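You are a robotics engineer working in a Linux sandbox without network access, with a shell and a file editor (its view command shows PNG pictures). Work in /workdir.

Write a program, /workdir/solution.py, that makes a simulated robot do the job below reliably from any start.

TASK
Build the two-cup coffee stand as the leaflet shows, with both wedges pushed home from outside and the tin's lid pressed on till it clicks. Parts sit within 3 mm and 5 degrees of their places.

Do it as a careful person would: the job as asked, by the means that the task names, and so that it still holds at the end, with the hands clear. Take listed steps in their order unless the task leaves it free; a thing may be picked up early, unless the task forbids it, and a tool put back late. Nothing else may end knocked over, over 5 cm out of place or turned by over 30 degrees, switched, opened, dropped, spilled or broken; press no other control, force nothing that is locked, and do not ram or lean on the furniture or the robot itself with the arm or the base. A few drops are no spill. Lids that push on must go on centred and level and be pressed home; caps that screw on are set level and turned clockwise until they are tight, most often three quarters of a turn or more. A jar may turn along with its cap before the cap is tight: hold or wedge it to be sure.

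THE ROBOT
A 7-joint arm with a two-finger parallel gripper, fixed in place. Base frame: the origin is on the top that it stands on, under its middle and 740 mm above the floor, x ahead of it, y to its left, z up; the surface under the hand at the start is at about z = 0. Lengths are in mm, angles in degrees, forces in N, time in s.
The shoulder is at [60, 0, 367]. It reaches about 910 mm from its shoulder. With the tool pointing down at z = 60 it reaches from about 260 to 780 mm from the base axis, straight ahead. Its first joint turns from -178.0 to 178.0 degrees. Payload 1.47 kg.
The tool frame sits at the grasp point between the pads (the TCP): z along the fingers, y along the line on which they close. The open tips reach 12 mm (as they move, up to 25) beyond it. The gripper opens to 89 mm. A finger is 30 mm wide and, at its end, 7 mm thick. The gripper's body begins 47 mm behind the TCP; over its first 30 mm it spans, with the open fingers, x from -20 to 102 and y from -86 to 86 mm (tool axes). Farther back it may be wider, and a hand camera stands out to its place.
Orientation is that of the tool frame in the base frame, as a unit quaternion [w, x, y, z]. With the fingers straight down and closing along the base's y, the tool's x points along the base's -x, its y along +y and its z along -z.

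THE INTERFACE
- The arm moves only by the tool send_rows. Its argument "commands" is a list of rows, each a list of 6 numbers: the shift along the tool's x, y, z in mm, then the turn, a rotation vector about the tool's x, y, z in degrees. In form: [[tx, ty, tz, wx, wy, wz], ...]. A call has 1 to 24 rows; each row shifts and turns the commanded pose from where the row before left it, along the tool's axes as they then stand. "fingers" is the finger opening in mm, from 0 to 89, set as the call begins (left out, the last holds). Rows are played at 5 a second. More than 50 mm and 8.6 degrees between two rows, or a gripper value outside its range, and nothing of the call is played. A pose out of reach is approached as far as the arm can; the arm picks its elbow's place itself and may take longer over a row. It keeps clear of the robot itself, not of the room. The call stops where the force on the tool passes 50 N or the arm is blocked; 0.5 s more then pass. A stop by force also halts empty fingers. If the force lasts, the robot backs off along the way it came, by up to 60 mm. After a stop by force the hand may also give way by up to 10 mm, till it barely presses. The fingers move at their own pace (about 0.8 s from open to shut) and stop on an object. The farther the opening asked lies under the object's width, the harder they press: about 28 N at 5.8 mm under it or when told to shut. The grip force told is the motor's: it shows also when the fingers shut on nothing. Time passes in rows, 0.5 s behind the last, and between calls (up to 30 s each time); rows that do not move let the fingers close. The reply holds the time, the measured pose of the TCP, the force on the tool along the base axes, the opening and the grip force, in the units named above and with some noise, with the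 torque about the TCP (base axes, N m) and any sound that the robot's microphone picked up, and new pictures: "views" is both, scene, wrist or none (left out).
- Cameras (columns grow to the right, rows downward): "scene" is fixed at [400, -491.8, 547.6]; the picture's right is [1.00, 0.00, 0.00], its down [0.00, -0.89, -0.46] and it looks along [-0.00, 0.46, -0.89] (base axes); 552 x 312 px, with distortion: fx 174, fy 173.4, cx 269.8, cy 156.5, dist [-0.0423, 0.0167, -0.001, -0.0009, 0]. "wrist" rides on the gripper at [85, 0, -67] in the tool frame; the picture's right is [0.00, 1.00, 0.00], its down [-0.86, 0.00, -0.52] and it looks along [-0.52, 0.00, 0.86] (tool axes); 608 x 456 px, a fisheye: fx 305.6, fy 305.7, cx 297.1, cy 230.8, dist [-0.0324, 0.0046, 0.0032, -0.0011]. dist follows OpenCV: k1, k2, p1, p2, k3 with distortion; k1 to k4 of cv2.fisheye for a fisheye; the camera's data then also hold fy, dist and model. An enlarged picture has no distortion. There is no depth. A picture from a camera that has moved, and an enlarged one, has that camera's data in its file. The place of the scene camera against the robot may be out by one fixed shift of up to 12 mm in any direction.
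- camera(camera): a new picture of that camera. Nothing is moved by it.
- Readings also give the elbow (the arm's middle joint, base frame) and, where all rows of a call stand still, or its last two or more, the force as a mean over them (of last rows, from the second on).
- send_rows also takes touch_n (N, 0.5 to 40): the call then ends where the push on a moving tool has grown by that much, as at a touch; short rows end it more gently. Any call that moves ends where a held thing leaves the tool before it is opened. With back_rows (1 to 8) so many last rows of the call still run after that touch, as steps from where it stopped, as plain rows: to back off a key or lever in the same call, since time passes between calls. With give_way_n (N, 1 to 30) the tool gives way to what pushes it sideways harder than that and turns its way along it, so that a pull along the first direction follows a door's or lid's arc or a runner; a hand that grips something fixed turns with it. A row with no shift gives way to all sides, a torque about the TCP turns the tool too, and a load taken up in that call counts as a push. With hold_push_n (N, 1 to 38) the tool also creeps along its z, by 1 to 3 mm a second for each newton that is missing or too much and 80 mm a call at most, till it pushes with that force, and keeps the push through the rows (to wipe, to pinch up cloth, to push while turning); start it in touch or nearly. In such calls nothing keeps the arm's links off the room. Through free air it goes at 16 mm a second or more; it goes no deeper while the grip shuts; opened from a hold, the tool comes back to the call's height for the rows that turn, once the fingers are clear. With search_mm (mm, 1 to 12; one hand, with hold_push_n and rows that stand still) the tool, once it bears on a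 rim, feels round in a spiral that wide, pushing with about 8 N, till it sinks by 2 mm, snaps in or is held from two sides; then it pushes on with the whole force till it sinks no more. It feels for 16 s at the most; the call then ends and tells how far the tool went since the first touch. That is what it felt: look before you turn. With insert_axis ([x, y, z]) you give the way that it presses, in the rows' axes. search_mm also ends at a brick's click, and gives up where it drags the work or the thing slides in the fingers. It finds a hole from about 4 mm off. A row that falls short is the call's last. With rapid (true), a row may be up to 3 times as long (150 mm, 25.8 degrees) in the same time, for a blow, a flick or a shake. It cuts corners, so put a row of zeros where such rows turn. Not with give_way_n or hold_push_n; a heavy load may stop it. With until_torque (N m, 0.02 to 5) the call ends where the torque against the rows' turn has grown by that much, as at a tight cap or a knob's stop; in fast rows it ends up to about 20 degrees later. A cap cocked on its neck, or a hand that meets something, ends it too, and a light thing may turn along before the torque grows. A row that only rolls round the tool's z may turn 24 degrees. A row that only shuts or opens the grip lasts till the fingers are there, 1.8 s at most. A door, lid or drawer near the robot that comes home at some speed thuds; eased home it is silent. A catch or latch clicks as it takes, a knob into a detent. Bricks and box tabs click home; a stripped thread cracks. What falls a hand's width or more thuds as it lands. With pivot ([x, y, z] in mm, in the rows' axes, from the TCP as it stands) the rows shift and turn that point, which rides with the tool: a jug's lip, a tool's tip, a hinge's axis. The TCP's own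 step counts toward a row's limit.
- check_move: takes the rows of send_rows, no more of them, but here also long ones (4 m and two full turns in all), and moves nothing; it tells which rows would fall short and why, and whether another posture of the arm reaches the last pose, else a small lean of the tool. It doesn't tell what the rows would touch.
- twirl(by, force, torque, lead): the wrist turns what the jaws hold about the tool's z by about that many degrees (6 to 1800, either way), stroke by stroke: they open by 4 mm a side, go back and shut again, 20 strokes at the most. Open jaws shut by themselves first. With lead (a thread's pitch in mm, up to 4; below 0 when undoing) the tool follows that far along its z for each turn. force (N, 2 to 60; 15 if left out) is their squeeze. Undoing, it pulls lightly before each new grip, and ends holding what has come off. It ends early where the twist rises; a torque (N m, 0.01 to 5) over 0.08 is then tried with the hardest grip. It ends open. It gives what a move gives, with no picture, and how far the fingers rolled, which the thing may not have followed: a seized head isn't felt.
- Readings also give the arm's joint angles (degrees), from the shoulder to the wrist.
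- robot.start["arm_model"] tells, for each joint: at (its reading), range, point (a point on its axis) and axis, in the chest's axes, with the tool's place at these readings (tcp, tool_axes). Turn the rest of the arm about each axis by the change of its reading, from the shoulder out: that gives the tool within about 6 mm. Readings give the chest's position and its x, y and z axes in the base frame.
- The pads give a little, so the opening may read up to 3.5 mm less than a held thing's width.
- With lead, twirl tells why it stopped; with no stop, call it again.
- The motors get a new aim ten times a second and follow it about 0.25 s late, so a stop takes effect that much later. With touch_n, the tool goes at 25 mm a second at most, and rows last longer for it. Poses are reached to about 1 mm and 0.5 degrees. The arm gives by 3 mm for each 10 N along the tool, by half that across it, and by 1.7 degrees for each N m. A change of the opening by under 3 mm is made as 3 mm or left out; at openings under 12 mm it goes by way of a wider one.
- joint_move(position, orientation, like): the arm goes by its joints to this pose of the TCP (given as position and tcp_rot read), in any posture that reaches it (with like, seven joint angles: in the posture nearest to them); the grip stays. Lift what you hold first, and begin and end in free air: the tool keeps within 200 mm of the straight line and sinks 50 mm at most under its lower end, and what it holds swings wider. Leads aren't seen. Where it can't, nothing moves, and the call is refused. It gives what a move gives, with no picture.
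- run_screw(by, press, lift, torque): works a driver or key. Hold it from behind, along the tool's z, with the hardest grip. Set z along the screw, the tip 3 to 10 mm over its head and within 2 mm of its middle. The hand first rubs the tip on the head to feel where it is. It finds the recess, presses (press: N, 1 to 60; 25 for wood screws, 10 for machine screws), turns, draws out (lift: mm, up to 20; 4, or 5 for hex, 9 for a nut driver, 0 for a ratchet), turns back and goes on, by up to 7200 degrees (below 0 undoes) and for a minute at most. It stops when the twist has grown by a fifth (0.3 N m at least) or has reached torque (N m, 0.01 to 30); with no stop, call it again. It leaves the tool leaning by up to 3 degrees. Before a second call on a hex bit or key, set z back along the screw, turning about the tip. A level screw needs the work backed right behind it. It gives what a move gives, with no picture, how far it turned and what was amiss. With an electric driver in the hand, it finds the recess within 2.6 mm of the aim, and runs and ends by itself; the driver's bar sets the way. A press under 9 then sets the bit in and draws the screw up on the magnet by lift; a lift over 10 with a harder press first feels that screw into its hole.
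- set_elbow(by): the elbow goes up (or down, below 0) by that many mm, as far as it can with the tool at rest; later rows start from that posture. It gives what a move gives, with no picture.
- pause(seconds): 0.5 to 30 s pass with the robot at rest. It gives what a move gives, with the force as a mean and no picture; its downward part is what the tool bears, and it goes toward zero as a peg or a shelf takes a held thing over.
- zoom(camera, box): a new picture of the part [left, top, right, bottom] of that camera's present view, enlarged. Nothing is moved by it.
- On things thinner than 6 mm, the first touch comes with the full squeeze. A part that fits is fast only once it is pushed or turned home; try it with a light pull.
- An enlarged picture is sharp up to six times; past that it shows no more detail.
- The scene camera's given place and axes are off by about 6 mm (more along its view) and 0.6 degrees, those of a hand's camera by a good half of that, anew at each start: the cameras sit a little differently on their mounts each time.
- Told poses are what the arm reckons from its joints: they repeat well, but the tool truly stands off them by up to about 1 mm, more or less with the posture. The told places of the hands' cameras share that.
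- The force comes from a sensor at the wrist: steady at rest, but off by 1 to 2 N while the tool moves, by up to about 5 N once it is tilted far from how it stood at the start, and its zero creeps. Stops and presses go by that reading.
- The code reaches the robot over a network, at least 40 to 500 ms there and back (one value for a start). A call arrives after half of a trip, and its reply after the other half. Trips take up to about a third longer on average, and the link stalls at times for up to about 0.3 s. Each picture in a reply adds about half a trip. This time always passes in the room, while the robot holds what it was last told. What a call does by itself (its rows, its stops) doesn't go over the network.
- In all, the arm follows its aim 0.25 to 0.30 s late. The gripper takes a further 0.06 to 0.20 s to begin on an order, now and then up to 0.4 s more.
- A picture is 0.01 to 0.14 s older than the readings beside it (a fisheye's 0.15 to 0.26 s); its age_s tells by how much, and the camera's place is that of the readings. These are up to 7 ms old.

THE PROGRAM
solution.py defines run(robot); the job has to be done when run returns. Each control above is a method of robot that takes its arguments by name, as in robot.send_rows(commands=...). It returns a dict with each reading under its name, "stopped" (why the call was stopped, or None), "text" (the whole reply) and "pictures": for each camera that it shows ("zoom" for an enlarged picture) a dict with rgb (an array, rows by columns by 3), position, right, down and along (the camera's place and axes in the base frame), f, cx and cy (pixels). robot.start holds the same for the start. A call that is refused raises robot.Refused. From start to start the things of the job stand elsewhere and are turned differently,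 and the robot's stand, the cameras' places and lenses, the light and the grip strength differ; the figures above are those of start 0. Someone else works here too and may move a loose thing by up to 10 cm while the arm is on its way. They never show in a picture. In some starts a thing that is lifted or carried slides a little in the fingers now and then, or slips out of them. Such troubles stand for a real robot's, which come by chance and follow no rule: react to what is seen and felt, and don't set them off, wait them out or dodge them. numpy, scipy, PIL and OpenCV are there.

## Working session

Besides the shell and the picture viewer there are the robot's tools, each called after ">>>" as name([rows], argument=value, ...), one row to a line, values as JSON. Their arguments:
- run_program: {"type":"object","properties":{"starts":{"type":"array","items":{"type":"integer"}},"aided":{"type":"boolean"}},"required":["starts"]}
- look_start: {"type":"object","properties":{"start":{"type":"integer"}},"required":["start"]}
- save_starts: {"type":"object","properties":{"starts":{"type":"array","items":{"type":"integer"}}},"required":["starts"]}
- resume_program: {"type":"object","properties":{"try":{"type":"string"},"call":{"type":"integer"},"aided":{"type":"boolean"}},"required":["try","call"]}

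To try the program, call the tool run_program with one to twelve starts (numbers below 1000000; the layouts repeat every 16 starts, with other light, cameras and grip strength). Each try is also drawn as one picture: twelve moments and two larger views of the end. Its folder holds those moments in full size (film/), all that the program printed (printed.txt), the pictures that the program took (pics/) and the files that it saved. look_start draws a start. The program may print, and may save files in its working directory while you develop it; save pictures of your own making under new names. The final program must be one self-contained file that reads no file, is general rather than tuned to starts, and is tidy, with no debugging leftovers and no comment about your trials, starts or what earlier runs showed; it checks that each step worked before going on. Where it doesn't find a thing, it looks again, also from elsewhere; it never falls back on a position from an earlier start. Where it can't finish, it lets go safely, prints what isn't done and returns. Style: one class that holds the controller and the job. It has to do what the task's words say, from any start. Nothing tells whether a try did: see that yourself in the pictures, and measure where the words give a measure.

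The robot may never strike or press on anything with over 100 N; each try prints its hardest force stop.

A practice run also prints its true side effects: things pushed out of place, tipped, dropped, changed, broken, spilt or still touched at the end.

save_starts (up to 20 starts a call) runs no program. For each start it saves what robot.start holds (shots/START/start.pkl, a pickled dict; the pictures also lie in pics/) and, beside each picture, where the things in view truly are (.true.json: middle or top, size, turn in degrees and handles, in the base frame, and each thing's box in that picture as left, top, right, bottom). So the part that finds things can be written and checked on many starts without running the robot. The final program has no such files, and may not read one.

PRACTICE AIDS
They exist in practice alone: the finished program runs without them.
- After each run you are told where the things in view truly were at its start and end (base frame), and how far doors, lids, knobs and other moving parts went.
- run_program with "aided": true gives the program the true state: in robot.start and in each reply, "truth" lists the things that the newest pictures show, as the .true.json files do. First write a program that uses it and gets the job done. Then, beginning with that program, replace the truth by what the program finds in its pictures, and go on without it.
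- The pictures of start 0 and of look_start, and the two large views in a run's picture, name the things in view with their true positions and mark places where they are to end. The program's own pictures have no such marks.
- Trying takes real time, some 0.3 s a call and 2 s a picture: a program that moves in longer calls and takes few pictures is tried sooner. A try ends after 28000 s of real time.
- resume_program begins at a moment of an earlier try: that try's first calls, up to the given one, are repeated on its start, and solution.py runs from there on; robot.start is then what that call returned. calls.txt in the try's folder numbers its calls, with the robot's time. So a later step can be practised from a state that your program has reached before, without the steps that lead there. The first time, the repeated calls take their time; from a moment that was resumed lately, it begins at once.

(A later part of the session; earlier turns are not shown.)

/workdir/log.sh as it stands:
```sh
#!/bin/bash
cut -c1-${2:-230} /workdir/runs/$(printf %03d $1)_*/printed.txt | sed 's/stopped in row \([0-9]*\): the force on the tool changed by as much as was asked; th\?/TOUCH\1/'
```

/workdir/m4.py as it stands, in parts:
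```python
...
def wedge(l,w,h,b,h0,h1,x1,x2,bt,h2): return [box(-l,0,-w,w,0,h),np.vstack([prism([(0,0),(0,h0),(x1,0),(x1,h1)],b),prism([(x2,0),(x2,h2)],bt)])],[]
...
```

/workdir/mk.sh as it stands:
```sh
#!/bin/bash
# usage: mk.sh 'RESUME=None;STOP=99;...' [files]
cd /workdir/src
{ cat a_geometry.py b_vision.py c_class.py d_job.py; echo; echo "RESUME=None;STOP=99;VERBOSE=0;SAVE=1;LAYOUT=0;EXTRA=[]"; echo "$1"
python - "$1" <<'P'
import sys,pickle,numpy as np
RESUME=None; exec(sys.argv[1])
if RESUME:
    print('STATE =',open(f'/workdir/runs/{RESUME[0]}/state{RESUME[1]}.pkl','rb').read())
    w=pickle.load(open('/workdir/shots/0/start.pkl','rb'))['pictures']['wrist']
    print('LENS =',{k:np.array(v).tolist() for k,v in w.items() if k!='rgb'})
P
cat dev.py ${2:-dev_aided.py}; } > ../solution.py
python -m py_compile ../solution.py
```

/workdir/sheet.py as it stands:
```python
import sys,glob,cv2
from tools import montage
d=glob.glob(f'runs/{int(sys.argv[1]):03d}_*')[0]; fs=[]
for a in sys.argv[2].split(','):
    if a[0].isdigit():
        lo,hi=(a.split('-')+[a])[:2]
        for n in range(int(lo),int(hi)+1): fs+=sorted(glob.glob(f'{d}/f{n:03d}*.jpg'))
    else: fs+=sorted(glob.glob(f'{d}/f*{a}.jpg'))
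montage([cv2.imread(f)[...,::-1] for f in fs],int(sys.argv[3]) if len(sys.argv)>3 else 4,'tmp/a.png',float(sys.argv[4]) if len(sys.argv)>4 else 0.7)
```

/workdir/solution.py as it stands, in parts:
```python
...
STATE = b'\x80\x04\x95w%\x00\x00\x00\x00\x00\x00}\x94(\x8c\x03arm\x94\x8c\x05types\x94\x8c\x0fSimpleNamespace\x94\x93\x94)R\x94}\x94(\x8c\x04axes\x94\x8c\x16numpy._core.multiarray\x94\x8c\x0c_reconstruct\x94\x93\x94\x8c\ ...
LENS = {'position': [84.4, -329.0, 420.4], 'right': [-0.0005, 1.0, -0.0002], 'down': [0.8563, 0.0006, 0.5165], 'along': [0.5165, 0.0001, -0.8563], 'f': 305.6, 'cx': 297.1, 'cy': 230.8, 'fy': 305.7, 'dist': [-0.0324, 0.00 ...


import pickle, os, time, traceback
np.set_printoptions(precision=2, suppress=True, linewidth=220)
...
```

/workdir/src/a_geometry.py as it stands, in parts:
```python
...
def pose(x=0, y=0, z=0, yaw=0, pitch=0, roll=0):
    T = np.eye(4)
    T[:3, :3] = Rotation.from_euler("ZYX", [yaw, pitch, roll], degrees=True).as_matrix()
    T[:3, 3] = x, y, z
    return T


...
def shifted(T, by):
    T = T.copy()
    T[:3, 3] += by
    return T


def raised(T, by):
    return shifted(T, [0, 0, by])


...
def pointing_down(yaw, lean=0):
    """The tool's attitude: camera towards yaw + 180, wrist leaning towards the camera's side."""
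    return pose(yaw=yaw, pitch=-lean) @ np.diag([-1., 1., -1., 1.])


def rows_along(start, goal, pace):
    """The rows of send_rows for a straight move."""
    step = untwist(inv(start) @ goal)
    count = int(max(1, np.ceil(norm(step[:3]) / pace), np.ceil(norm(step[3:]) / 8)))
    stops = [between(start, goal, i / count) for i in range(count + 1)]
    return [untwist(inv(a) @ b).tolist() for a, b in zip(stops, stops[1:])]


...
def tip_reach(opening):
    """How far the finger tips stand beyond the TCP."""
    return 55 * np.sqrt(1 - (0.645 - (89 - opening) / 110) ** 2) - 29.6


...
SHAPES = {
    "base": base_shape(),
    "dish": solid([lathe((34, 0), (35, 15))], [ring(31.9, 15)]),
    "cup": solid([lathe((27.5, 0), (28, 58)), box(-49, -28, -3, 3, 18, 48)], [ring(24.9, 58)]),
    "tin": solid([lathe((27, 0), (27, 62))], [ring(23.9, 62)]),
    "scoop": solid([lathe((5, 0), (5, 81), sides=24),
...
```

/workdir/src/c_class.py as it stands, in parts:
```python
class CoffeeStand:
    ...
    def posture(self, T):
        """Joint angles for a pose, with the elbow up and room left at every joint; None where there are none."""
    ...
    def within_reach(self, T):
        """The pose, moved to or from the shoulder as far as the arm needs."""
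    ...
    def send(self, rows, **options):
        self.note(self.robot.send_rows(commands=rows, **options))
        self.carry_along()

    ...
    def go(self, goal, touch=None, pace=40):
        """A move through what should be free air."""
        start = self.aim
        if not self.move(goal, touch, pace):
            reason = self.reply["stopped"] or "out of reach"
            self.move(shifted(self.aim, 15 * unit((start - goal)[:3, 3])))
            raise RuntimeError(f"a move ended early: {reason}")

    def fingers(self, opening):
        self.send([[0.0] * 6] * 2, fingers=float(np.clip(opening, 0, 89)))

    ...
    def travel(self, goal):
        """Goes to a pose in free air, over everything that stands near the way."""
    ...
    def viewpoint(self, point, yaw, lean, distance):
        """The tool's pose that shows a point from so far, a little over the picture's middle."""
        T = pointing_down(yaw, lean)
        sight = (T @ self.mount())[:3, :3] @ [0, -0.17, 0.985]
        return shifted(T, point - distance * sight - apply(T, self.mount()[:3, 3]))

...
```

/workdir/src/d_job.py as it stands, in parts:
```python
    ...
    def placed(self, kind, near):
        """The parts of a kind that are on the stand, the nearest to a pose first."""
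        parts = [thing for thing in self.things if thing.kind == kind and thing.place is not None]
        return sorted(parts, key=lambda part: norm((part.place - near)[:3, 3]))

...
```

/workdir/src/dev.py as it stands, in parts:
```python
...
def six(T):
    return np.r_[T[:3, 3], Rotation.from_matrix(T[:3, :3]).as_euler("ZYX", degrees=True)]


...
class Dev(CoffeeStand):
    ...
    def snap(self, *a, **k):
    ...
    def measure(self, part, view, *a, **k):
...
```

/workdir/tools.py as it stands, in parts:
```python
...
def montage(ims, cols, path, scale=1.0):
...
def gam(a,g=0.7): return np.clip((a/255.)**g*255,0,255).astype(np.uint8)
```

```bash
cd /workdir && ./log.sh 20 | sed 's/ q\[[^]]*\]//' ; python sheet.py 20 92-110 5 0.6
```

```text
   #424 t607.2 send_ {'fingers': 59.7} p[296.1, -215.8, 296.3] F[0.0, -0.2, 0.0] w59.7/0.0  
== 12 wedge: call 424 t 607.2 cpu 0
 grip wedge #1 lean 0 yaw -41 spin 0 room 23.4
   #425 t608.8 send_ {'fingers': 30.0} p[296.1, -215.8, 296.3] F[-0.1, -0.3, 0.1] w29.6/0.1  
   #426 t613.5 joint {} p[306.6, -489.5, 291.0] F[0.1, -0.3, 0.1] w29.6/0.0  
   #427 t615.4 send_ {} p[306.8, -489.5, 112.6] F[0.0, 0.0, -0.1] w29.6/0.1  
 v92 wedge ok 0.89 at [ 320.34 -500.47   -0.25  -41.06   -0.2     0.  ] d [ 0.34  0.44 -0.   -0.   -0.   -0.28] (0.1s)
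   #430 t619.2 send_ {'touch_n': 4} p[307.8, -489.2, 53.4] F[0.2, -0.2, 0.3] w29.6/0.1  
   #431 t621.1 send_ {'touch_n': 4} p[307.7, -489.6, 28.2] F[0.2, -0.4, 0.3] w29.6/0.1  
 v93 wedge ok 0.89 at [ 320.53 -500.6    -0.25  -41.08   -0.2     0.  ] d [ 0.23  0.03 -0.   -0.   -0.   -0.02] (0.0s)
   #433 t622.9 send_ {'fingers': 0.0} p[307.7, -489.5, 28.3] F[0.1, -0.3, 0.3] w14.1/27.8  
   #434 t624.3 send_ {} p[307.8, -489.5, 39.8] F[0.2, -0.2, 0.0] w14.1/27.8  
   #435 t625.8 send_ {} p[307.8, -489.7, 100.1] F[-0.1, -0.1, 0.0] w14.1/27.8  
   #436 t627.8 send_ {} p[308.3, -489.5, 294.2] F[-0.1, -0.1, 0.2] w14.1/27.2  
   #437 t633.7 joint {} p[328.6, -43.9, 293.6] F[-0.1, -0.3, 0.0] w14.1/28.1  
   #438 t635.0 send_ {} p[328.6, -44.1, 292.3] F[0.1, -0.3, 0.1] w14.1/28.3  
 v94 held wedge ok 0.99 at [328.49 -64.41 261.09 -89.95  -1.82  -0.02] d [-2.99  3.15  0.11  0.01  0.1   1.53] (0.1s)
   #440 t638.0 send_ {'touch_n': 4} p[328.2, -41.5, 247.3] F[-0.2, -0.2, 0.2] w14.1/28.0  
 v95 upright ok 0.91 at [ 336.48 -114.07   27.22    0.1     0.26   -0.06] d [-0.11  1.14  0.    0.    0.   -0.  ] (0.0s)
 v96 held wedge ok 0.99 at [328.26 -60.83 215.58 -89.97  -0.1    0.3 ] d [ 0.06 -0.09  0.01  0.    0.01 -0.11] (0.1s)
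   #443 t640.0 send_ {'touch_n': 4} p[328.0, -41.5, 235.3] F[0.1, 0.0, 0.2] w14.1/27.6  
== wedge before: call 443 t 640.0 cpu 1
   #444 t643.1 send_ {'touch_n': 8} p[328.5, -61.3, 234.9] F[-0.3, 0.4, -0.3] w14.1/28.4  
   #445 t644.2 send_ {} p[328.7, -63.4, 235.1] F[-0.7, 0.5, 0.5] w14.1/27.8  
20 [-20.19   0.33   0.66  -0.23  -0.04   0.07] [0.02, 0.04, -0.04]
   #446 t645.4 send_ {} p[328.3, -65.3, 235.1] F[-0.6, 0.3, 0.3] w14.1/27.7  
18 [-18.29  -0.08   0.65  -0.23  -0.04   0.07] [0.05, 0.08, -0.04]
   #447 t646.5 send_ {} p[328.4, -67.5, 235.2] F[-0.8, 0.4, 0.7] w14.1/27.9  
16 [-16.09   0.02   0.75  -0.23  -0.04   0.07] [0.04, 0.02, -0.03]
   #448 t647.6 send_ {} p[328.1, -69.6, 235.1] F[-0.3, 0.6, 0.4] w14.1/27.9  
14 [-14.03  -0.33   0.62  -0.22   0.04  -0.01] [0.03, 0.06, -0.02]
   #449 t648.7 send_ {} p[328.1, -71.2, 235.5] F[-0.2, 1.3, 0.6] w14.1/28.1  
12 [-12.43  -0.28   1.02  -0.06   0.04  -0.01] [0.03, 0.05, -0.02]
   #450 t649.8 send_ {} p[328.2, -72.6, 235.4] F[-0.4, 3.4, 1.0] w14.1/27.6  
10 [-11.08  -0.22   0.89  -0.06   0.12  -0.09] [0.09, 0.04, -0.02]
   #451 t650.9 send_ {} p[328.4, -74.2, 235.5] F[-1.3, 6.2, 1.8] w14.1/28.2  
8 [-9.52 -0.07  0.96 -0.06  0.2  -0.17] [0.13, 0.06, -0.07]
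   #452 t652.0 send_ {} p[328.3, -75.4, 234.7] F[0.3, 6.4, 0.1] w14.1/27.6  
6 [-8.37 -0.07  0.14  0.1   0.28 -0.09] [0.2, 0.02, 0.01]
   #453 t653.1 send_ {} p[328.1, -77.4, 234.3] F[0.0, 7.4, -0.3] w14.1/28.1  
4 [-6.41 -0.32 -0.29  0.1   0.37 -0.17] [0.27, 0.03, 0.0]
   #454 t654.3 send_ {} p[327.9, -78.9, 234.2] F[0.6, 7.7, -0.4] w14.1/28.4  
2 [-4.96 -0.47 -0.42  0.1   0.45 -0.09] [0.25, 0.02, 0.02]
   #455 t655.4 send_ {} p[328.1, -80.4, 234.3] F[-0.1, 7.6, -0.5] w14.1/27.9  
0 [-3.41 -0.32 -0.3   0.1   0.37 -0.17] [0.26, 0.02, -0.01]
   #456 t656.5 send_ {} p[327.8, -83.2, 234.2] F[0.6, 7.8, -1.0] w14.1/28.0  
-2 [-0.66 -0.58 -0.43  0.1   0.45 -0.09] [0.25, 0.04, 0.02]
   #457 t657.6 send_ {} p[327.8, -84.8, 234.4] F[0.4, 7.1, -2.3] w14.1/27.8  
-4 [ 0.9  -0.63 -0.26  0.1   0.53 -0.17] [0.3, 0.03, 0.02]
   #458 t658.7 send_ {} p[327.8, -87.5, 234.3] F[0.8, 7.0, -2.7] w14.1/28.0  
-6 [ 3.55 -0.59 -0.39  0.1   0.61 -0.09] [0.33, 0.0, 0.03]
   #459 t659.9 send_ {} p[328.3, -89.0, 234.0] F[0.1, 7.4, -1.3] w14.1/27.9  
-8 [ 5.14 -0.09 -0.63  0.1   0.45 -0.09] [0.27, 0.03, 0.0]
   #460 t661.0 send_ {} p[327.8, -91.3, 234.3] F[0.3, 7.1, -2.3] w14.1/27.9  
-10 [ 7.4  -0.64 -0.36  0.1   0.53 -0.17] [0.3, 0.02, 0.01]
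 v97 held wedge ok 1.00 at [ 327.51 -109.48  202.75  -89.82    2.6    -0.42] d [ 0.32 -1.06  0.   -0.    0.   -2.12] (0.1s)
   #462 t663.4 send_ {'fingers': 21.0} p[328.0, -91.2, 234.4] F[-0.1, -0.1, 0.0] w20.7/0.1  
   #463 t664.9 send_ {} p[328.7, -94.2, 260.3] F[-0.1, -0.2, 0.0] w20.7/0.1  
   #464 t666.2 send_ {'fingers': 30.0} p[328.7, -94.2, 260.2] F[-0.1, -0.3, -0.1] w30.0/0.1  
   #465 t667.7 send_ {} p[328.8, -95.1, 315.6] F[0.1, -0.2, -0.2] w30.0/0.1  
 v98 wedge ok 0.67 at [ 327.41 -105.01  202.67  -89.75    3.04   -0.26] d [-4.46 -0.08 -0.28  0.16  0.44  0.07] (0.1s)
   #467 t669.1 send_ {'fingers': 30.0} p[328.7, -95.0, 315.4] F[0.2, -0.1, -0.1] w30.0/0.1  
== 13 wedge: call 467 t 669.1 cpu 1
 grip wedge #1 lean 0 yaw 97 spin 0 room 25.0
   #468 t670.3 send_ {'fingers': 30.0} p[328.7, -95.0, 315.4] F[0.2, -0.2, -0.1] w30.0/0.0  
   #469 t673.2 joint {} p[121.2, -577.7, 291.5] F[0.3, 0.4, 0.4] w30.0/0.1  
   #470 t675.1 send_ {} p[121.8, -576.7, 113.6] F[0.0, -0.1, 0.1] w30.0/0.1  
 v99 wedge ok 0.83 at [ 120.6  -560.68    0.29   97.25   -0.01   -0.18] d [-0.53 -0.42 -0.    0.   -0.    0.47] (0.1s)
   #473 t678.9 send_ {'touch_n': 4} p[123.0, -577.3, 53.5] F[0.0, -0.2, 0.2] w30.0/0.0  
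   #474 t680.9 send_ {'touch_n': 4} p[122.9, -577.4, 28.7] F[-0.1, -0.2, -0.1] w30.0/0.0  
 v100 wedge ok 0.78 at [ 120.68 -560.2     0.29   97.25   -0.01   -0.18] d [ 0.47 -0.14 -0.   -0.    0.   -0.  ] (0.0s)
   #476 t682.6 send_ {'fingers': 0.0} p[123.0, -577.5, 28.9] F[0.1, -0.1, 0.1] w14.1/27.1  
   #477 t683.9 send_ {} p[123.2, -577.2, 41.0] F[0.1, -0.3, -0.3] w14.1/27.5  
   #478 t685.4 send_ {} p[123.3, -577.6, 100.8] F[-0.1, -0.1, -0.1] w14.1/27.7  
   #479 t687.4 send_ {} p[122.6, -577.5, 295.0] F[0.1, 0.1, 0.0] w14.1/27.8  
   #480 t689.1 joint {} p[328.0, -387.2, 294.2] F[0.0, -0.4, -0.1] w14.1/28.2  
   #481 t690.2 send_ {} p[328.3, -388.1, 292.2] F[0.0, -0.2, 0.1] w14.1/28.4  
 v101 held wedge ok 1.00 at [ 327.86 -367.59  260.86   90.25   -1.1     0.17] d [-2.85  3.06 -0.28 -0.03 -0.22  1.08] (0.1s)
   #483 t693.3 send_ {'touch_n': 4} p[328.4, -390.4, 247.0] F[-0.1, -0.3, 0.3] w14.1/27.9  
 v102 upright MISS 0.40 at [ 335.98 -316.18   27.     -0.09    0.7     0.04] d [ 0.58 -1.12  0.01  0.   -0.   -0.01] (0.0s)
 v103 held wedge ok 0.91 at [ 328.53 -370.35  215.05   89.64    0.15   -0.17] d [-0.25  0.17  0.16  0.02  0.13  0.05] (0.1s)
   #486 t695.3 send_ {'touch_n': 4} p[328.9, -388.1, 235.6] F[0.0, -0.2, 0.0] w14.1/28.2  
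== wedge before: call 486 t 695.3 cpu 2
   #487 t698.4 send_ {'touch_n': 8} p[328.8, -368.7, 235.6] F[-0.3, -1.0, 0.1] w14.1/27.4  
   #488 t699.5 send_ {} p[328.6, -366.4, 235.7] F[-0.6, -1.2, 0.5] w14.1/28.2  
20 [-20.1    0.26   1.23   0.04   0.02  -0.06] [0.03, 0.06, 0.04]
   #489 t700.6 send_ {} p[328.8, -365.6, 235.6] F[-1.2, -2.5, 2.0] w14.1/27.8  
18 [-19.3    0.06   1.13   0.04   0.02  -0.06] [0.08, 0.04, 0.06]
   #490 t701.7 send_ {} p[328.7, -364.3, 235.8] F[-1.3, -4.8, 1.2] w14.1/27.9  
16 [-18.09   0.07   1.27   0.04   0.19  -0.22] [0.02, 0.05, 0.06]
   #491 t702.8 send_ {} p[328.5, -363.4, 235.9] F[-1.9, -6.3, 0.2] w14.1/27.7  
14 [-17.28   0.27   1.31   0.04   0.35  -0.22] [-0.09, 0.06, 0.09]
   #492 t703.9 send_ {} p[328.7, -361.7, 235.9] F[-1.7, -7.3, -1.0] w14.1/27.6  
12 [-15.67   0.08   1.26   0.04   0.51  -0.22] [-0.14, 0.04, 0.07]
   #493 t705.0 send_ {} p[328.2, -359.4, 235.3] F[-0.8, -7.8, -1.5] w14.1/27.9  
10 [-13.42   0.56   0.62  -0.13   0.59  -0.14] [-0.2, 0.01, 0.03]
   #494 t706.1 send_ {} p[328.8, -357.1, 235.2] F[-0.9, -7.4, -1.5] w14.1/28.1  
8 [-11.07  -0.02   0.55   0.04   0.51  -0.22] [-0.2, 0.03, 0.03]
   #495 t707.2 send_ {} p[328.4, -355.7, 235.1] F[-0.3, -7.6, -1.8] w14.1/27.5  
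6 [-9.67  0.32  0.45 -0.12  0.51 -0.22] [-0.2, -0.02, -0.01]
   #496 t708.4 send_ {} p[328.5, -353.7, 235.2] F[-0.2, -8.2, -1.0] w14.1/27.6  
4 [-7.71  0.18  0.52 -0.12  0.59 -0.31] [-0.16, 0.01, 0.0]
   #497 t709.5 send_ {} p[328.7, -351.3, 235.5] F[0.1, -7.5, -2.1] w14.1/27.9  
2 [-5.31  0.07  0.82 -0.13  0.59 -0.14] [-0.23, 0.01, -0.01]
   #498 t710.6 send_ {} p[328.4, -349.2, 235.2] F[0.1, -8.1, -1.3] w14.1/27.8  
0 [-3.21  0.28  0.52 -0.12  0.59 -0.31] [-0.2, -0.01, -0.01]
   #499 t711.7 send_ {} p[328.8, -347.8, 235.1] F[-1.1, -8.1, -0.8] w14.1/27.6  
-2 [-1.77 -0.07  0.45 -0.12  0.51 -0.22] [-0.17, 0.01, 0.04]
   #500 t712.8 send_ {} p[328.8, -345.4, 235.1] F[0.0, -8.3, -1.3] w14.1/27.4  
-4 [ 0.59 -0.11  0.42 -0.12  0.59 -0.31] [-0.17, -0.01, -0.01]
   #501 t713.9 send_ {} p[328.5, -343.0, 235.1] F[0.5, -7.2, -1.8] w14.1/28.1  
-6 [ 2.99  0.28  0.41 -0.13  0.59 -0.14] [-0.21, 0.03, -0.02]
   #502 t715.1 send_ {} p[328.6, -342.2, 235.3] F[0.2, -7.8, -0.8] w14.1/27.8  
-8 [ 3.79  0.1   0.62 -0.12  0.59 -0.31] [-0.21, 0.01, -0.01]
   #503 t716.2 send_ {} p[328.7, -339.8, 235.1] F[0.2, -7.9, -0.7] w14.1/28.0  
-10 [ 6.19 -0.    0.42 -0.12  0.59 -0.31] [-0.21, -0.01, -0.01]
 v104 held wedge ok 1.00 at [ 328.46 -319.4   203.14   89.78   -0.4     0.4 ] d [-0.33  0.21 -0.   -0.01  0.    0.96] (0.1s)
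   #505 t718.6 send_ {'fingers': 21.0} p[328.9, -340.1, 235.2] F[-0.3, -0.2, 0.0] w20.7/0.0  
   #506 t720.1 send_ {} p[329.6, -336.0, 259.7] F[-0.2, -0.2, -0.2] w20.7/0.0  
   #507 t721.4 send_ {'fingers': 30.0} p[329.7, -336.0, 259.6] F[-0.1, -0.3, -0.2] w30.0/0.0  
   #508 t722.7 send_ {} p[330.1, -335.4, 314.7] F[-0.2, -0.1, -0.3] w30.0/0.1  
 v105 wedge ok 0.57 at [ 328.78 -323.18  203.2    90.1    -0.3     0.1 ] d [-3.78 -0.33  0.09 -0.29  0.1   0.32] (0.1s)
   #510 t724.2 send_ {'fingers': 30.0} p[330.1, -335.4, 314.5] F[-0.3, -0.2, -0.3] w30.0/0.1  
== end: call 510 t 724.2 cpu 2
```

View /workdir/tmp/a.png

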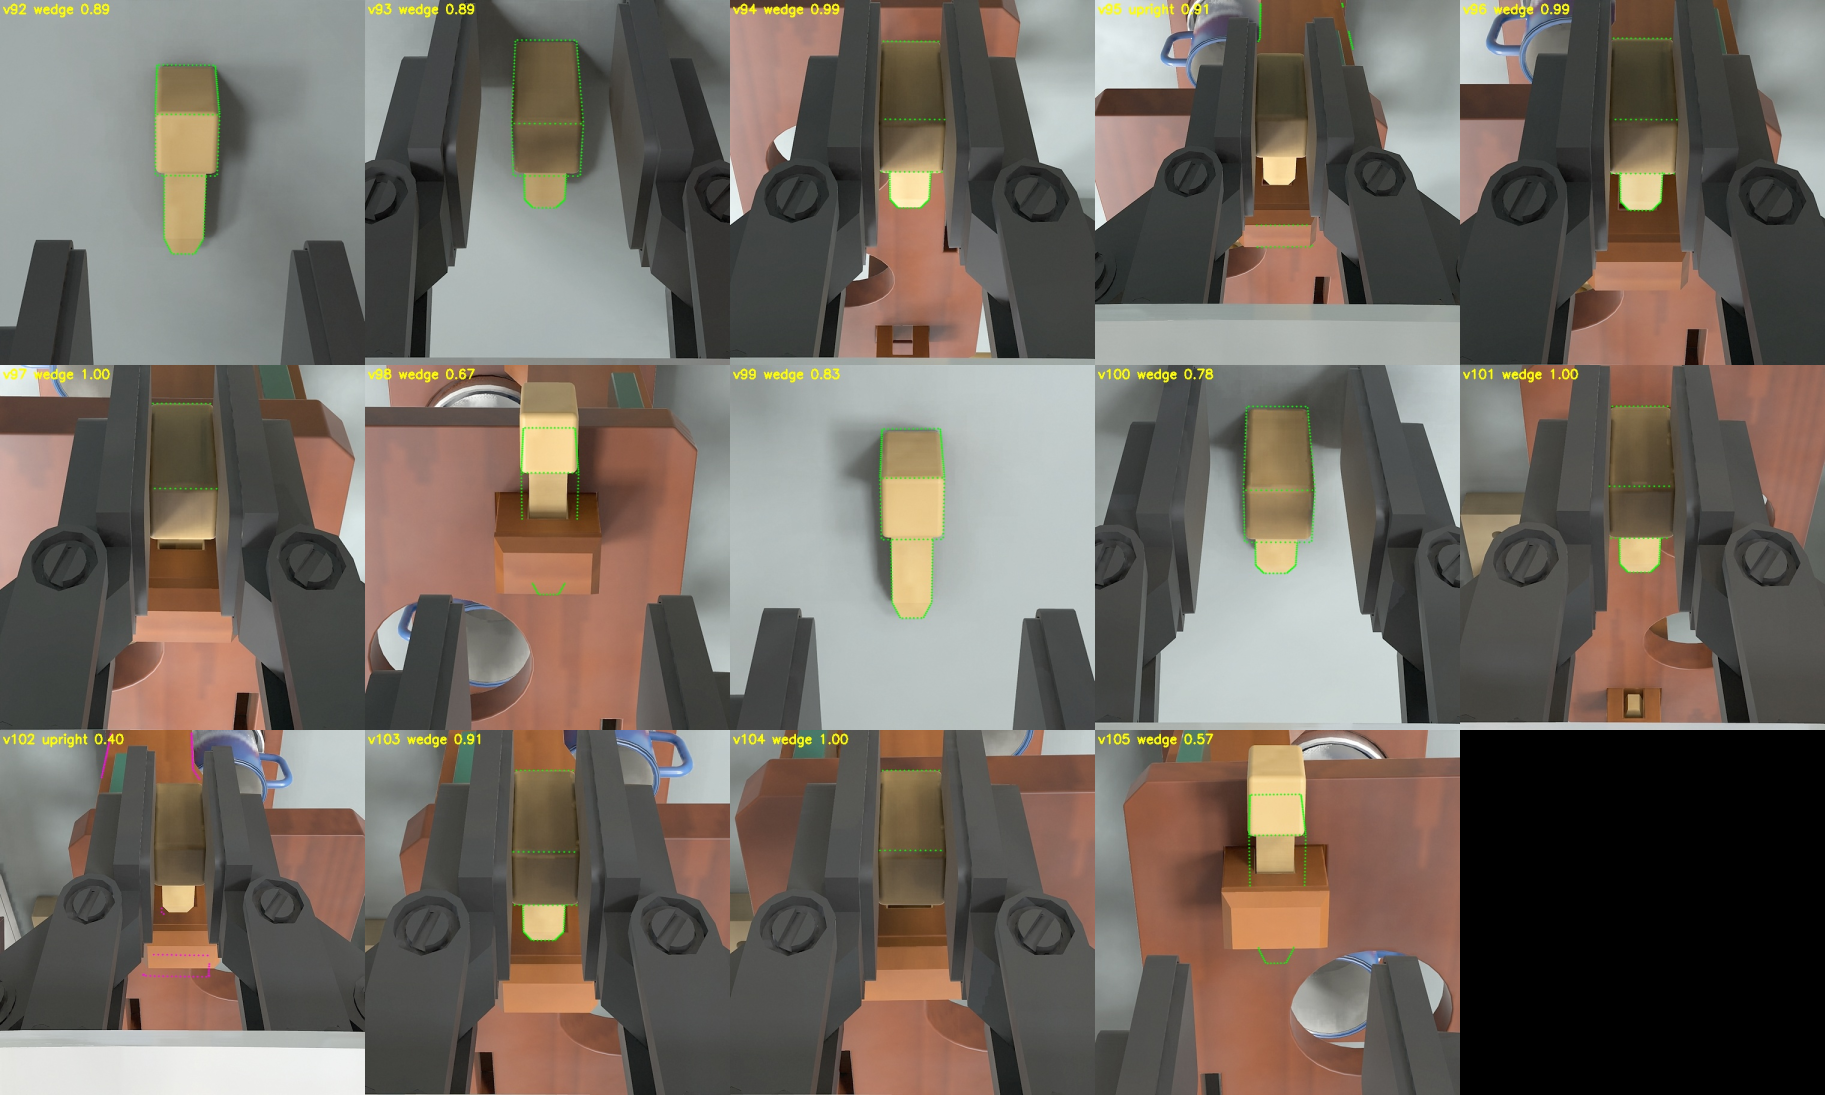

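```bash
cd /workdir && cat > src/dev_x2.py <<'E'

def build(self):
    vars(self).update(pickle.loads(STATE))
    for t in self.things: t.shape = SHAPES[t.kind]
    for y, yaw in ((-105, 180), (-320, 180)):
        p = np.array([328., y, 212])
        for lean, dist in ((35, 190),):
            goal = self.viewpoint(p, yaw, lean, dist)
            print(six(goal), self.posture(goal))
            goal = self.within_reach(goal)
            self.travel(goal)
            v = self.snap(p, 45)
            cv2.imwrite(f"side{-y}_{lean}.png", v.rgb[..., ::-1])
            for w in self.placed("wedge", pose(0, y + 250, 0))[:1] + self.placed("upright", pose(0, y + 250, 0))[:1]:
                if w.kind == "wedge": w.T = w.T @ pose(-13)
                else: w.T = shifted(w.T, [0, 2.5, 0])
                self.measure(w, v, reach=8, spread=(3, 3, 3, 3, 3, 3))
Dev.build = build
E
./mk.sh 'STOP=14;RESUME=("020_start0",510);VERBOSE=1' "dev_aided.py dev_x2.py"
```

```text
(no output)
```

>>> resume_program(try="020_start0", call=510)

```text
start 0: the program ran to its end; ended at 729 s after 4 calls; force stops 0; side effects: none; picture: runs/021_start0/film.png
truly, at the start (base frame, mm): drip dish middle [319.0, -499.0, 8.0], turned -92.0 degrees; enamel cup middle [89.0, -437.0, 29.0], turned -98.0 degrees; stand upright middle [440.0, 195.0, 116.0], turned -90.0 degrees; locking wedge middle [166.0, -117.0, 12.0], turned -71.0 degrees; brass collar middle [174.0, -677.0, 11.0], turned -53.0 degrees; flannel coffee sock middle [433.0, -542.0, 72.0], turned -90.0 degrees; drip dish middle [320.0, -595.0, 8.0], turned -90.0 degrees; enamel cup middle [221.0, -531.0, 29.0], turned -107.0 degrees; stand upright middle [440.0, 130.0, 116.0], turned -90.0 degrees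; locking wedge middle [204.0, -253.0, 12.0], turned 97.0 degrees; brass collar middle [359.0, -718.0, 11.0], turned -63.0 degrees; flannel coffee sock middle [433.0, -628.0, 72.0], turned -90.0 degrees; name rail middle [375.0, 95.0, 36.0], turned -90.0 degrees; stand top board middle [226.0, 75.0, 7.0], turned -103.0 degrees; painted crest middle [445.0, 55.0, 42.0], turned -90.0 degrees; wooden coffee scoop middle [448.0, -17.0, 62.0], turned -90.0 degrees
truly, at the end (base frame, mm): drip dish middle [298.0, -168.0, 32.0], turned 31.0 degrees; enamel cup middle [287.0, -169.0, 57.0], turned -89.0 degrees; stand upright middle [336.0, -113.0, 120.0], turned -89.0 degrees; locking wedge middle [327.0, -96.0, 217.0], turned -89.0 degrees; brass collar middle [174.0, -677.0, 11.0], turned -53.0 degrees; flannel coffee sock middle [433.0, -542.0, 72.0], turned -90.0 degrees; drip dish middle [299.0, -259.0, 32.0], turned -90.0 degrees; enamel cup middle [287.0, -260.0, 57.0], turned -89.0 degrees; stand upright middle [338.0, -312.0, 120.0], turned -90.0 degrees; locking wedge middle [329.0, -328.0, 216.0], turned 90.0 degrees; brass collar middle [359.0, -718.0, 11.0], turned -63.0 degrees; flannel coffee sock middle [433.0, -628.0, 72.0], turned -90.0 degrees; name rail middle [354.0, -213.0, 164.0], turned -89.0 degrees; stand top board middle [313.0, -213.0, 195.0], turned -89.0 degrees; painted crest middle [445.0, 55.0, 42.0], turned -90.0 degrees; wooden coffee scoop middle [359.0, -374.0, 66.0], turned -90.0 degrees
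[ 376.65 -105.28  311.42   -0.     35.    180.  ] [-12.84   3.59   0.01 115.67  -7.34  95.02 -11.21]
   #511 t726.1 joint {} p[377.2, -105.0, 311.9] F[-0.6, -0.1, 0.1] w30.0/0.1 q[-14, 3, 1, 116, -7, 95, -12]  
 v106 wedge ok 0.89 at [324.35 -85.02 203.34 -89.76   1.92  -0.16] d [-7.01 -2.97 -0.41  0.1  -1.12 -0.01] (0.1s)
 v106 upright ok 1.00 at [ 337.04 -112.53   26.59    0.61    0.18    0.15] d [ 0.57 -0.96 -0.62  0.2  -0.07  0.51] (0.1s)
[ 376.65 -320.28  311.42   -0.     35.    180.  ] [-34.7   19.99  -0.04  94.85 -19.13  94.8  -31.25]
   #513 t728.7 joint {} p[377.2, -319.2, 311.6] F[-0.1, -0.4, -0.3] w30.0/0.1 q[-35, 20, 0, 95, -19, 95, -31]  
 v107 wedge ok 0.86 at [ 328.6  -337.56  202.47   88.45   -1.55    0.45] d [-1.38  0.2  -0.66  0.32 -1.26 -1.65] (0.1s)
 v107 upright ok 1.00 at [ 337.22 -312.17   25.98    0.38    0.63    0.1 ] d [ 1.82  0.39 -1.    0.06 -0.07  0.47] (0.1s)
```

```bash
cd /workdir && python - <<'E'
import cv2,glob
from tools import *
fs=sorted(glob.glob('runs/021_start0/side*.png'))+sorted(glob.glob('runs/021_start0/f*wedge.jpg'))
montage([gam(cv2.imread(f)[...,::-1]) for f in fs],2,'tmp/a.png',1.3)
E
```

```text
(no output)
```

View /workdir/tmp/a.png

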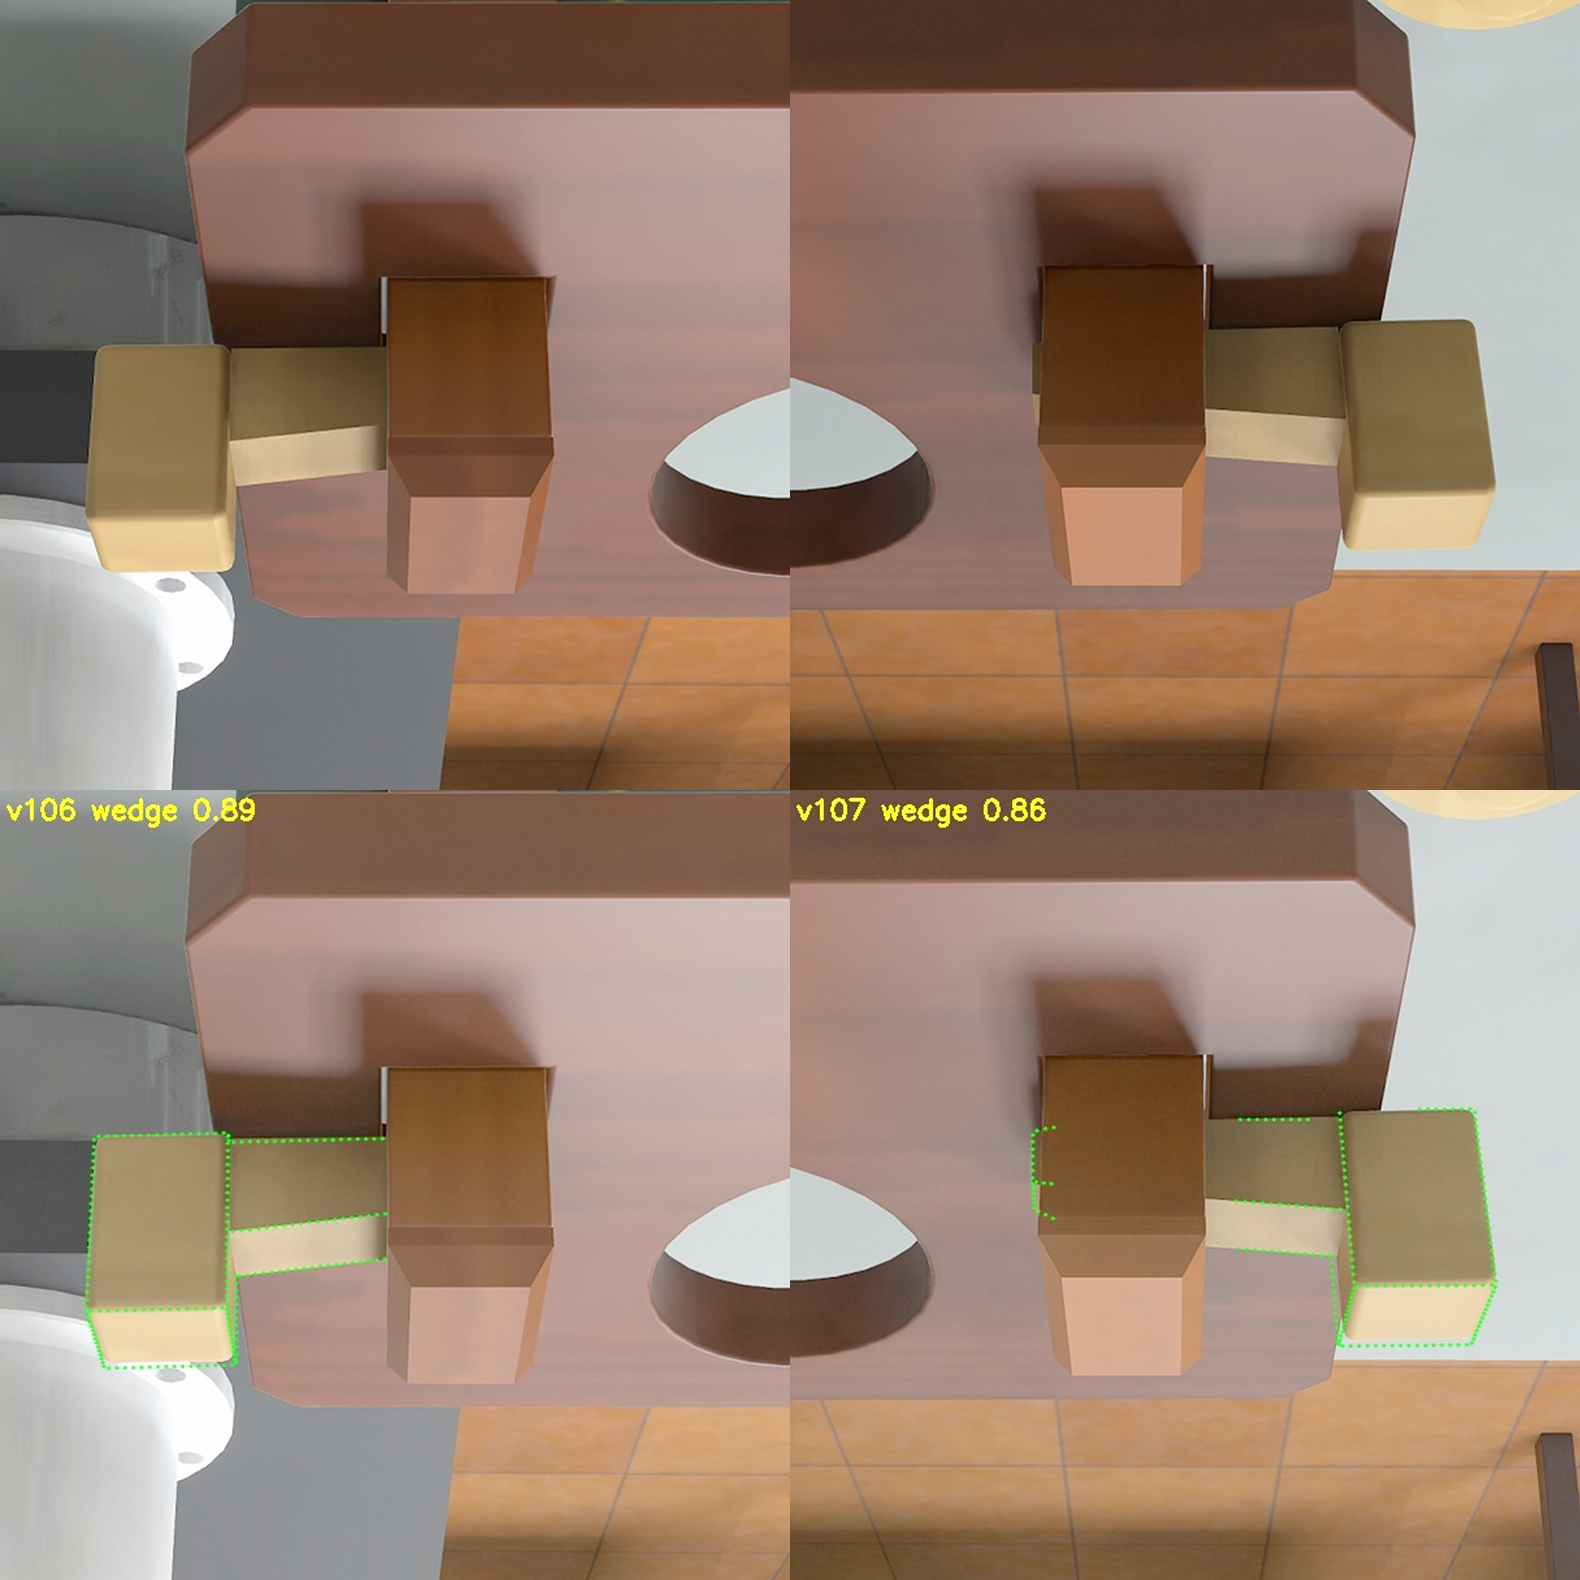

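```bash
cd /workdir && cat > src/dev_x2.py <<'E'

def build(self):
    vars(self).update(pickle.loads(STATE))
    for t in self.things: t.shape = SHAPES[t.kind]
    for y, s in ((-112.6, 1), (-312.2, -1)):
        inner = y - s * 9
        def at(w, up=0, gap=0): return pose(328, inner + s * (w / 2 - gap), 202 + 14 + tip_reach(36) + up) @ pointing_down(180)
        self.fingers(66)
        self.travel(at(66, 50, 5))
        self.go(at(66, 0, 5), touch=4)
        self.go(at(66, 0, 0.5))
        for w in range(57, 26, -3):
            self.send(rows_along(self.aim, at(max(w, 36), 0, 0), 40) + [[0.] * 6] * 2, fingers=w); self.aim = at(max(w, 36))
            if w in (51, 45, 39, 27):
                v = self.snap(np.array([328, y + s * 8, 212]), 45); cv2.imwrite(f"side{-y:.0f}_{99 - w}.png", v.rgb[..., ::-1])
        self.fingers(46)
        self.go(raised(self.aim, 60))
        v = self.snap(np.array([328, y + s * 8, 212]), 45); cv2.imwrite(f"side{-y:.0f}_99.png", v.rgb[..., ::-1])
Dev.build = build
E
./mk.sh 'STOP=14;RESUME=("020_start0",510);VERBOSE=1' "dev_aided.py dev_x2.py"
```

```text
(no output)
```

>>> resume_program(try="020_start0", call=510)

```text
start 0: the program ran to its end; ended at 800 s after 46 calls; force stops 0; side effects: none; picture: runs/022_start0/film.png
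truly, at the start (base frame, mm): drip dish middle [319.0, -499.0, 8.0], turned -92.0 degrees; enamel cup middle [89.0, -437.0, 29.0], turned -98.0 degrees; stand upright middle [440.0, 195.0, 116.0], turned -90.0 degrees; locking wedge middle [166.0, -117.0, 12.0], turned -71.0 degrees; brass collar middle [174.0, -677.0, 11.0], turned -53.0 degrees; flannel coffee sock middle [433.0, -542.0, 72.0], turned -90.0 degrees; drip dish middle [320.0, -595.0, 8.0], turned -90.0 degrees; enamel cup middle [221.0, -531.0, 29.0], turned -107.0 degrees; stand upright middle [440.0, 130.0, 116.0], turned -90.0 degrees; locking wedge middle [204.0, -253.0, 12.0], turned 97.0 degrees; brass collar middle [359.0, -718.0, 11.0], turned -63.0 degrees; flannel coffee sock middle [433.0, -628.0, 72.0], turned -90.0 degrees; name rail middle [375.0, 95.0, 36.0], turned -90.0 degrees; stand top board middle [226.0, 75.0, 7.0], turned -103.0 degrees; painted crest middle [445.0, 55.0, 42.0], turned -90.0 degrees; wooden coffee scoop middle [448.0, -17.0, 62.0], turned -90.0 degrees
truly, at the end (base frame, mm): drip dish middle [298.0, -168.0, 32.0], turned 31.0 degrees; enamel cup middle [287.0, -169.0, 57.0], turned -89.0 degrees; stand upright middle [336.0, -113.0, 120.0], turned -90.0 degrees; locking wedge middle [327.0, -111.0, 215.0], turned -90.0 degrees; brass collar middle [174.0, -677.0, 11.0], turned -53.0 degrees; flannel coffee sock middle [433.0, -542.0, 72.0], turned -90.0 degrees; drip dish middle [299.0, -259.0, 32.0], turned -90.0 degrees; enamel cup middle [287.0, -260.0, 57.0], turned -89.0 degrees; stand upright middle [338.0, -313.0, 120.0], turned -90.0 degrees; locking wedge middle [329.0, -312.0, 215.0], turned 90.0 degrees; brass collar middle [359.0, -718.0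, 11.0], turned -63.0 degrees; flannel coffee sock middle [433.0, -628.0, 72.0], turned -90.0 degrees; name rail middle [354.0, -213.0, 164.0], turned -89.0 degrees; stand top board middle [313.0, -213.0, 195.0], turned -89.0 degrees; painted crest middle [445.0, 55.0, 42.0], turned -90.0 degrees; wooden coffee scoop middle [359.0, -374.0, 66.0], turned -90.0 degrees
03.7, 241.5] F[0.1, -0.9, 1.7] w35.9/19.8 q[-20, -30, -1, 160, -1, 50, -20]  
   #531 t764.5 send_ {'fingers': 46.0} p[327.8, -103.6, 241.2] F[-0.3, -0.1, 0.3] w45.6/0.1 q[-20, -30, -2, 160, -1, 50, -20]  
   #532 t765.8 send_ {} p[328.1, -104.2, 301.0] F[-0.3, -0.1, 0.1] w45.6/0.0 q[-19, -36, -2, 153, -1, 63, -20]  
   #534 t767.6 send_ {'fingers': 66.0} p[328.3, -104.1, 301.0] F[-0.1, -0.1, 0.1] w65.5/0.1 q[-19, -36, -2, 153, -1, 63, -20]  
   #535 t769.9 joint {} p[329.2, -330.3, 290.6] F[-0.3, -0.1, 0.2] w65.5/0.1 q[-49, -6, -2, 130, 0, 56, -51]  
   #536 t771.8 send_ {} p[327.8, -331.4, 290.8] F[-0.3, 0.0, 0.1] w65.5/0.1 q[-49, -6, -2, 130, 0, 56, -51]  
   #537 t774.7 send_ {'touch_n': 4} p[328.0, -331.3, 241.0] F[-0.2, -0.1, 0.3] w65.5/0.1 q[-48, -1, -3, 134, 0, 48, -51]  
   #538 t775.8 send_ {} p[328.0, -335.4, 241.0] F[-0.2, 0.0, 0.0] w65.5/0.1 q[-48, -1, -3, 133, 0, 48, -51]  
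   #539 t777.1 send_ {'fingers': 57} p[328.1, -331.5, 241.0] F[-0.2, 0.0, 0.2] w56.8/0.1 q[-48, -1, -3, 134, 0, 48, -51]  
   #540 t778.5 send_ {'fingers': 54} p[327.8, -330.5, 241.0] F[-0.3, -0.1, 0.0] w53.6/0.1 q[-48, -2, -3, 134, 0, 48, -51]  
   #541 t779.8 send_ {'fingers': 51} p[327.8, -328.5, 241.0] F[-0.4, -0.8, 0.2] w50.7/0.3 q[-48, -2, -3, 134, 0, 48, -51]  
   #543 t781.3 send_ {'fingers': 48} p[328.0, -327.7, 241.2] F[-0.2, -1.2, 0.6] w50.0/5.6 q[-48, -2, -3, 134, 0, 48, -50]  
   #544 t782.6 send_ {'fingers': 45} p[327.9, -326.0, 241.7] F[-0.5, -1.3, 2.8] w47.7/6.8 q[-48, -2, -3, 135, 0, 47, -50]  
   #546 t784.1 send_ {'fingers': 42} p[328.0, -324.7, 241.8] F[-1.1, -1.3, 2.9] w45.2/7.3 q[-48, -3, -2, 135, 0, 47, -50]  
   #547 t785.5 send_ {'fingers': 39} p[327.9, -324.0, 242.1] F[-1.4, -1.2, 4.1] w41.6/7.3 q[-48, -3, -3, 135, 0, 48, -50]  
   #549 t787.0 send_ {'fingers': 36} p[328.0, -322.4, 242.7] F[-1.2, -1.4, 4.2] w38.8/7.8 q[-48, -3, -2, 135, 0, 47, -50]  
   #550 t788.5 send_ {'fingers': 33} p[328.1, -321.7, 242.7] F[-1.4, -0.4, 4.6] w35.5/8.3 q[-48, -3, -2, 135, 0, 48, -50]  
   #551 t790.6 send_ {'fingers': 30} p[328.1, -321.6, 242.9] F[-1.4, 0.3, 4.9] w34.0/10.8 q[-48, -3, -2, 135, 0, 48, -50]  
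   #552 t796.8 send_ {'fingers': 27} p[328.2, -321.5, 242.8] F[-1.4, 0.9, 5.0] w33.6/26.8 q[-48, -3, -3, 135, 0, 48, -50]  
   #554 t798.7 send_ {'fingers': 46.0} p[328.0, -321.2, 242.8] F[0.0, -0.1, -0.1] w46.4/0.0 q[-48, -3, -3, 135, 0, 48, -50]  
   #555 t800.0 send_ {} p[328.2, -320.6, 301.5] F[0.0, -0.1, 0.0] w46.4/0.1 q[-47, -8, -3, 130, 0, 58, -50]
```

```bash
cd /workdir && ./log.sh 22 | sed 's/ q\[[^]]*\]//' | head -24; python - <<'E'
import cv2,glob
from tools import *
fs=sorted(glob.glob('runs/022_start0/side*.png'))
montage([gam(cv2.imread(f)[...,::-1]) for f in fs],5,'tmp/a.png',0.62)
E
```

```text
   #511 t725.7 send_ {'fingers': 66.0} p[330.0, -335.2, 314.5] F[-0.2, -0.1, -0.3] w65.9/0.0  
   #512 t727.8 joint {} p[327.9, -93.5, 291.5] F[-0.2, -0.3, -0.1] w65.9/0.2  
   #513 t728.9 send_ {} p[328.0, -94.0, 291.6] F[-0.1, -0.2, -0.1] w65.9/0.0  
   #514 t731.8 send_ {'touch_n': 4} p[328.4, -94.0, 240.9] F[-0.2, -0.1, 0.1] w65.9/0.2  
   #515 t732.9 send_ {} p[328.1, -89.3, 240.7] F[-0.2, -0.2, -0.1] w65.9/0.3  
   #516 t734.1 send_ {'fingers': 57} p[328.2, -93.8, 240.8] F[-0.2, 0.0, -0.1] w56.8/0.0  
   #517 t735.5 send_ {'fingers': 54} p[328.2, -94.6, 240.9] F[-0.2, -0.4, 0.2] w54.0/0.3  
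   #518 t736.8 send_ {'fingers': 51} p[328.2, -95.8, 241.0] F[-0.3, 0.5, 0.1] w52.4/3.0  
   #520 t738.4 send_ {'fingers': 48} p[328.3, -97.6, 241.3] F[-0.4, 1.0, 1.4] w50.7/6.7  
   #521 t739.7 send_ {'fingers': 45} p[328.0, -99.2, 241.8] F[-1.1, 1.1, 3.0] w47.7/7.4  
   #523 t741.8 send_ {'fingers': 42} p[328.0, -100.8, 242.1] F[-0.8, 0.9, 2.8] w45.2/7.9  
   #524 t743.1 send_ {'fingers': 39} p[328.3, -101.7, 242.6] F[-1.4, 0.8, 3.8] w42.4/8.4  
   #526 t744.6 send_ {'fingers': 36} p[328.3, -103.7, 242.5] F[-0.9, 1.2, 3.1] w40.5/11.8  
   #527 t750.7 send_ {'fingers': 33} p[328.4, -103.5, 242.2] F[-0.2, 0.9, 2.7] w38.8/14.5  
   #528 t756.9 send_ {'fingers': 30} p[328.6, -103.4, 241.7] F[-0.2, 1.0, 2.3] w37.2/23.2  
   #529 t763.0 send_ {'fingers': 27} p[328.7, -103.7, 241.5] F[0.1, -0.9, 1.7] w35.9/19.8  
   #531 t764.5 send_ {'fingers': 46.0} p[327.8, -103.6, 241.2] F[-0.3, -0.1, 0.3] w45.6/0.1  
   #532 t765.8 send_ {} p[328.1, -104.2, 301.0] F[-0.3, -0.1, 0.1] w45.6/0.0  
   #534 t767.6 send_ {'fingers': 66.0} p[328.3, -104.1, 301.0] F[-0.1, -0.1, 0.1] w65.5/0.1  
   #535 t769.9 joint {} p[329.2, -330.3, 290.6] F[-0.3, -0.1, 0.2] w65.5/0.1  
   #536 t771.8 send_ {} p[327.8, -331.4, 290.8] F[-0.3, 0.0, 0.1] w65.5/0.1  
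   #537 t774.7 send_ {'touch_n': 4} p[328.0, -331.3, 241.0] F[-0.2, -0.1, 0.3] w65.5/0.1  
   #538 t775.8 send_ {} p[328.0, -335.4, 241.0] F[-0.2, 0.0, 0.0] w65.5/0.1  
   #539 t777.1 send_ {'fingers': 57} p[328.1, -331.5, 241.0] F[-0.2, 0.0, 0.2] w56.8/0.1  
```

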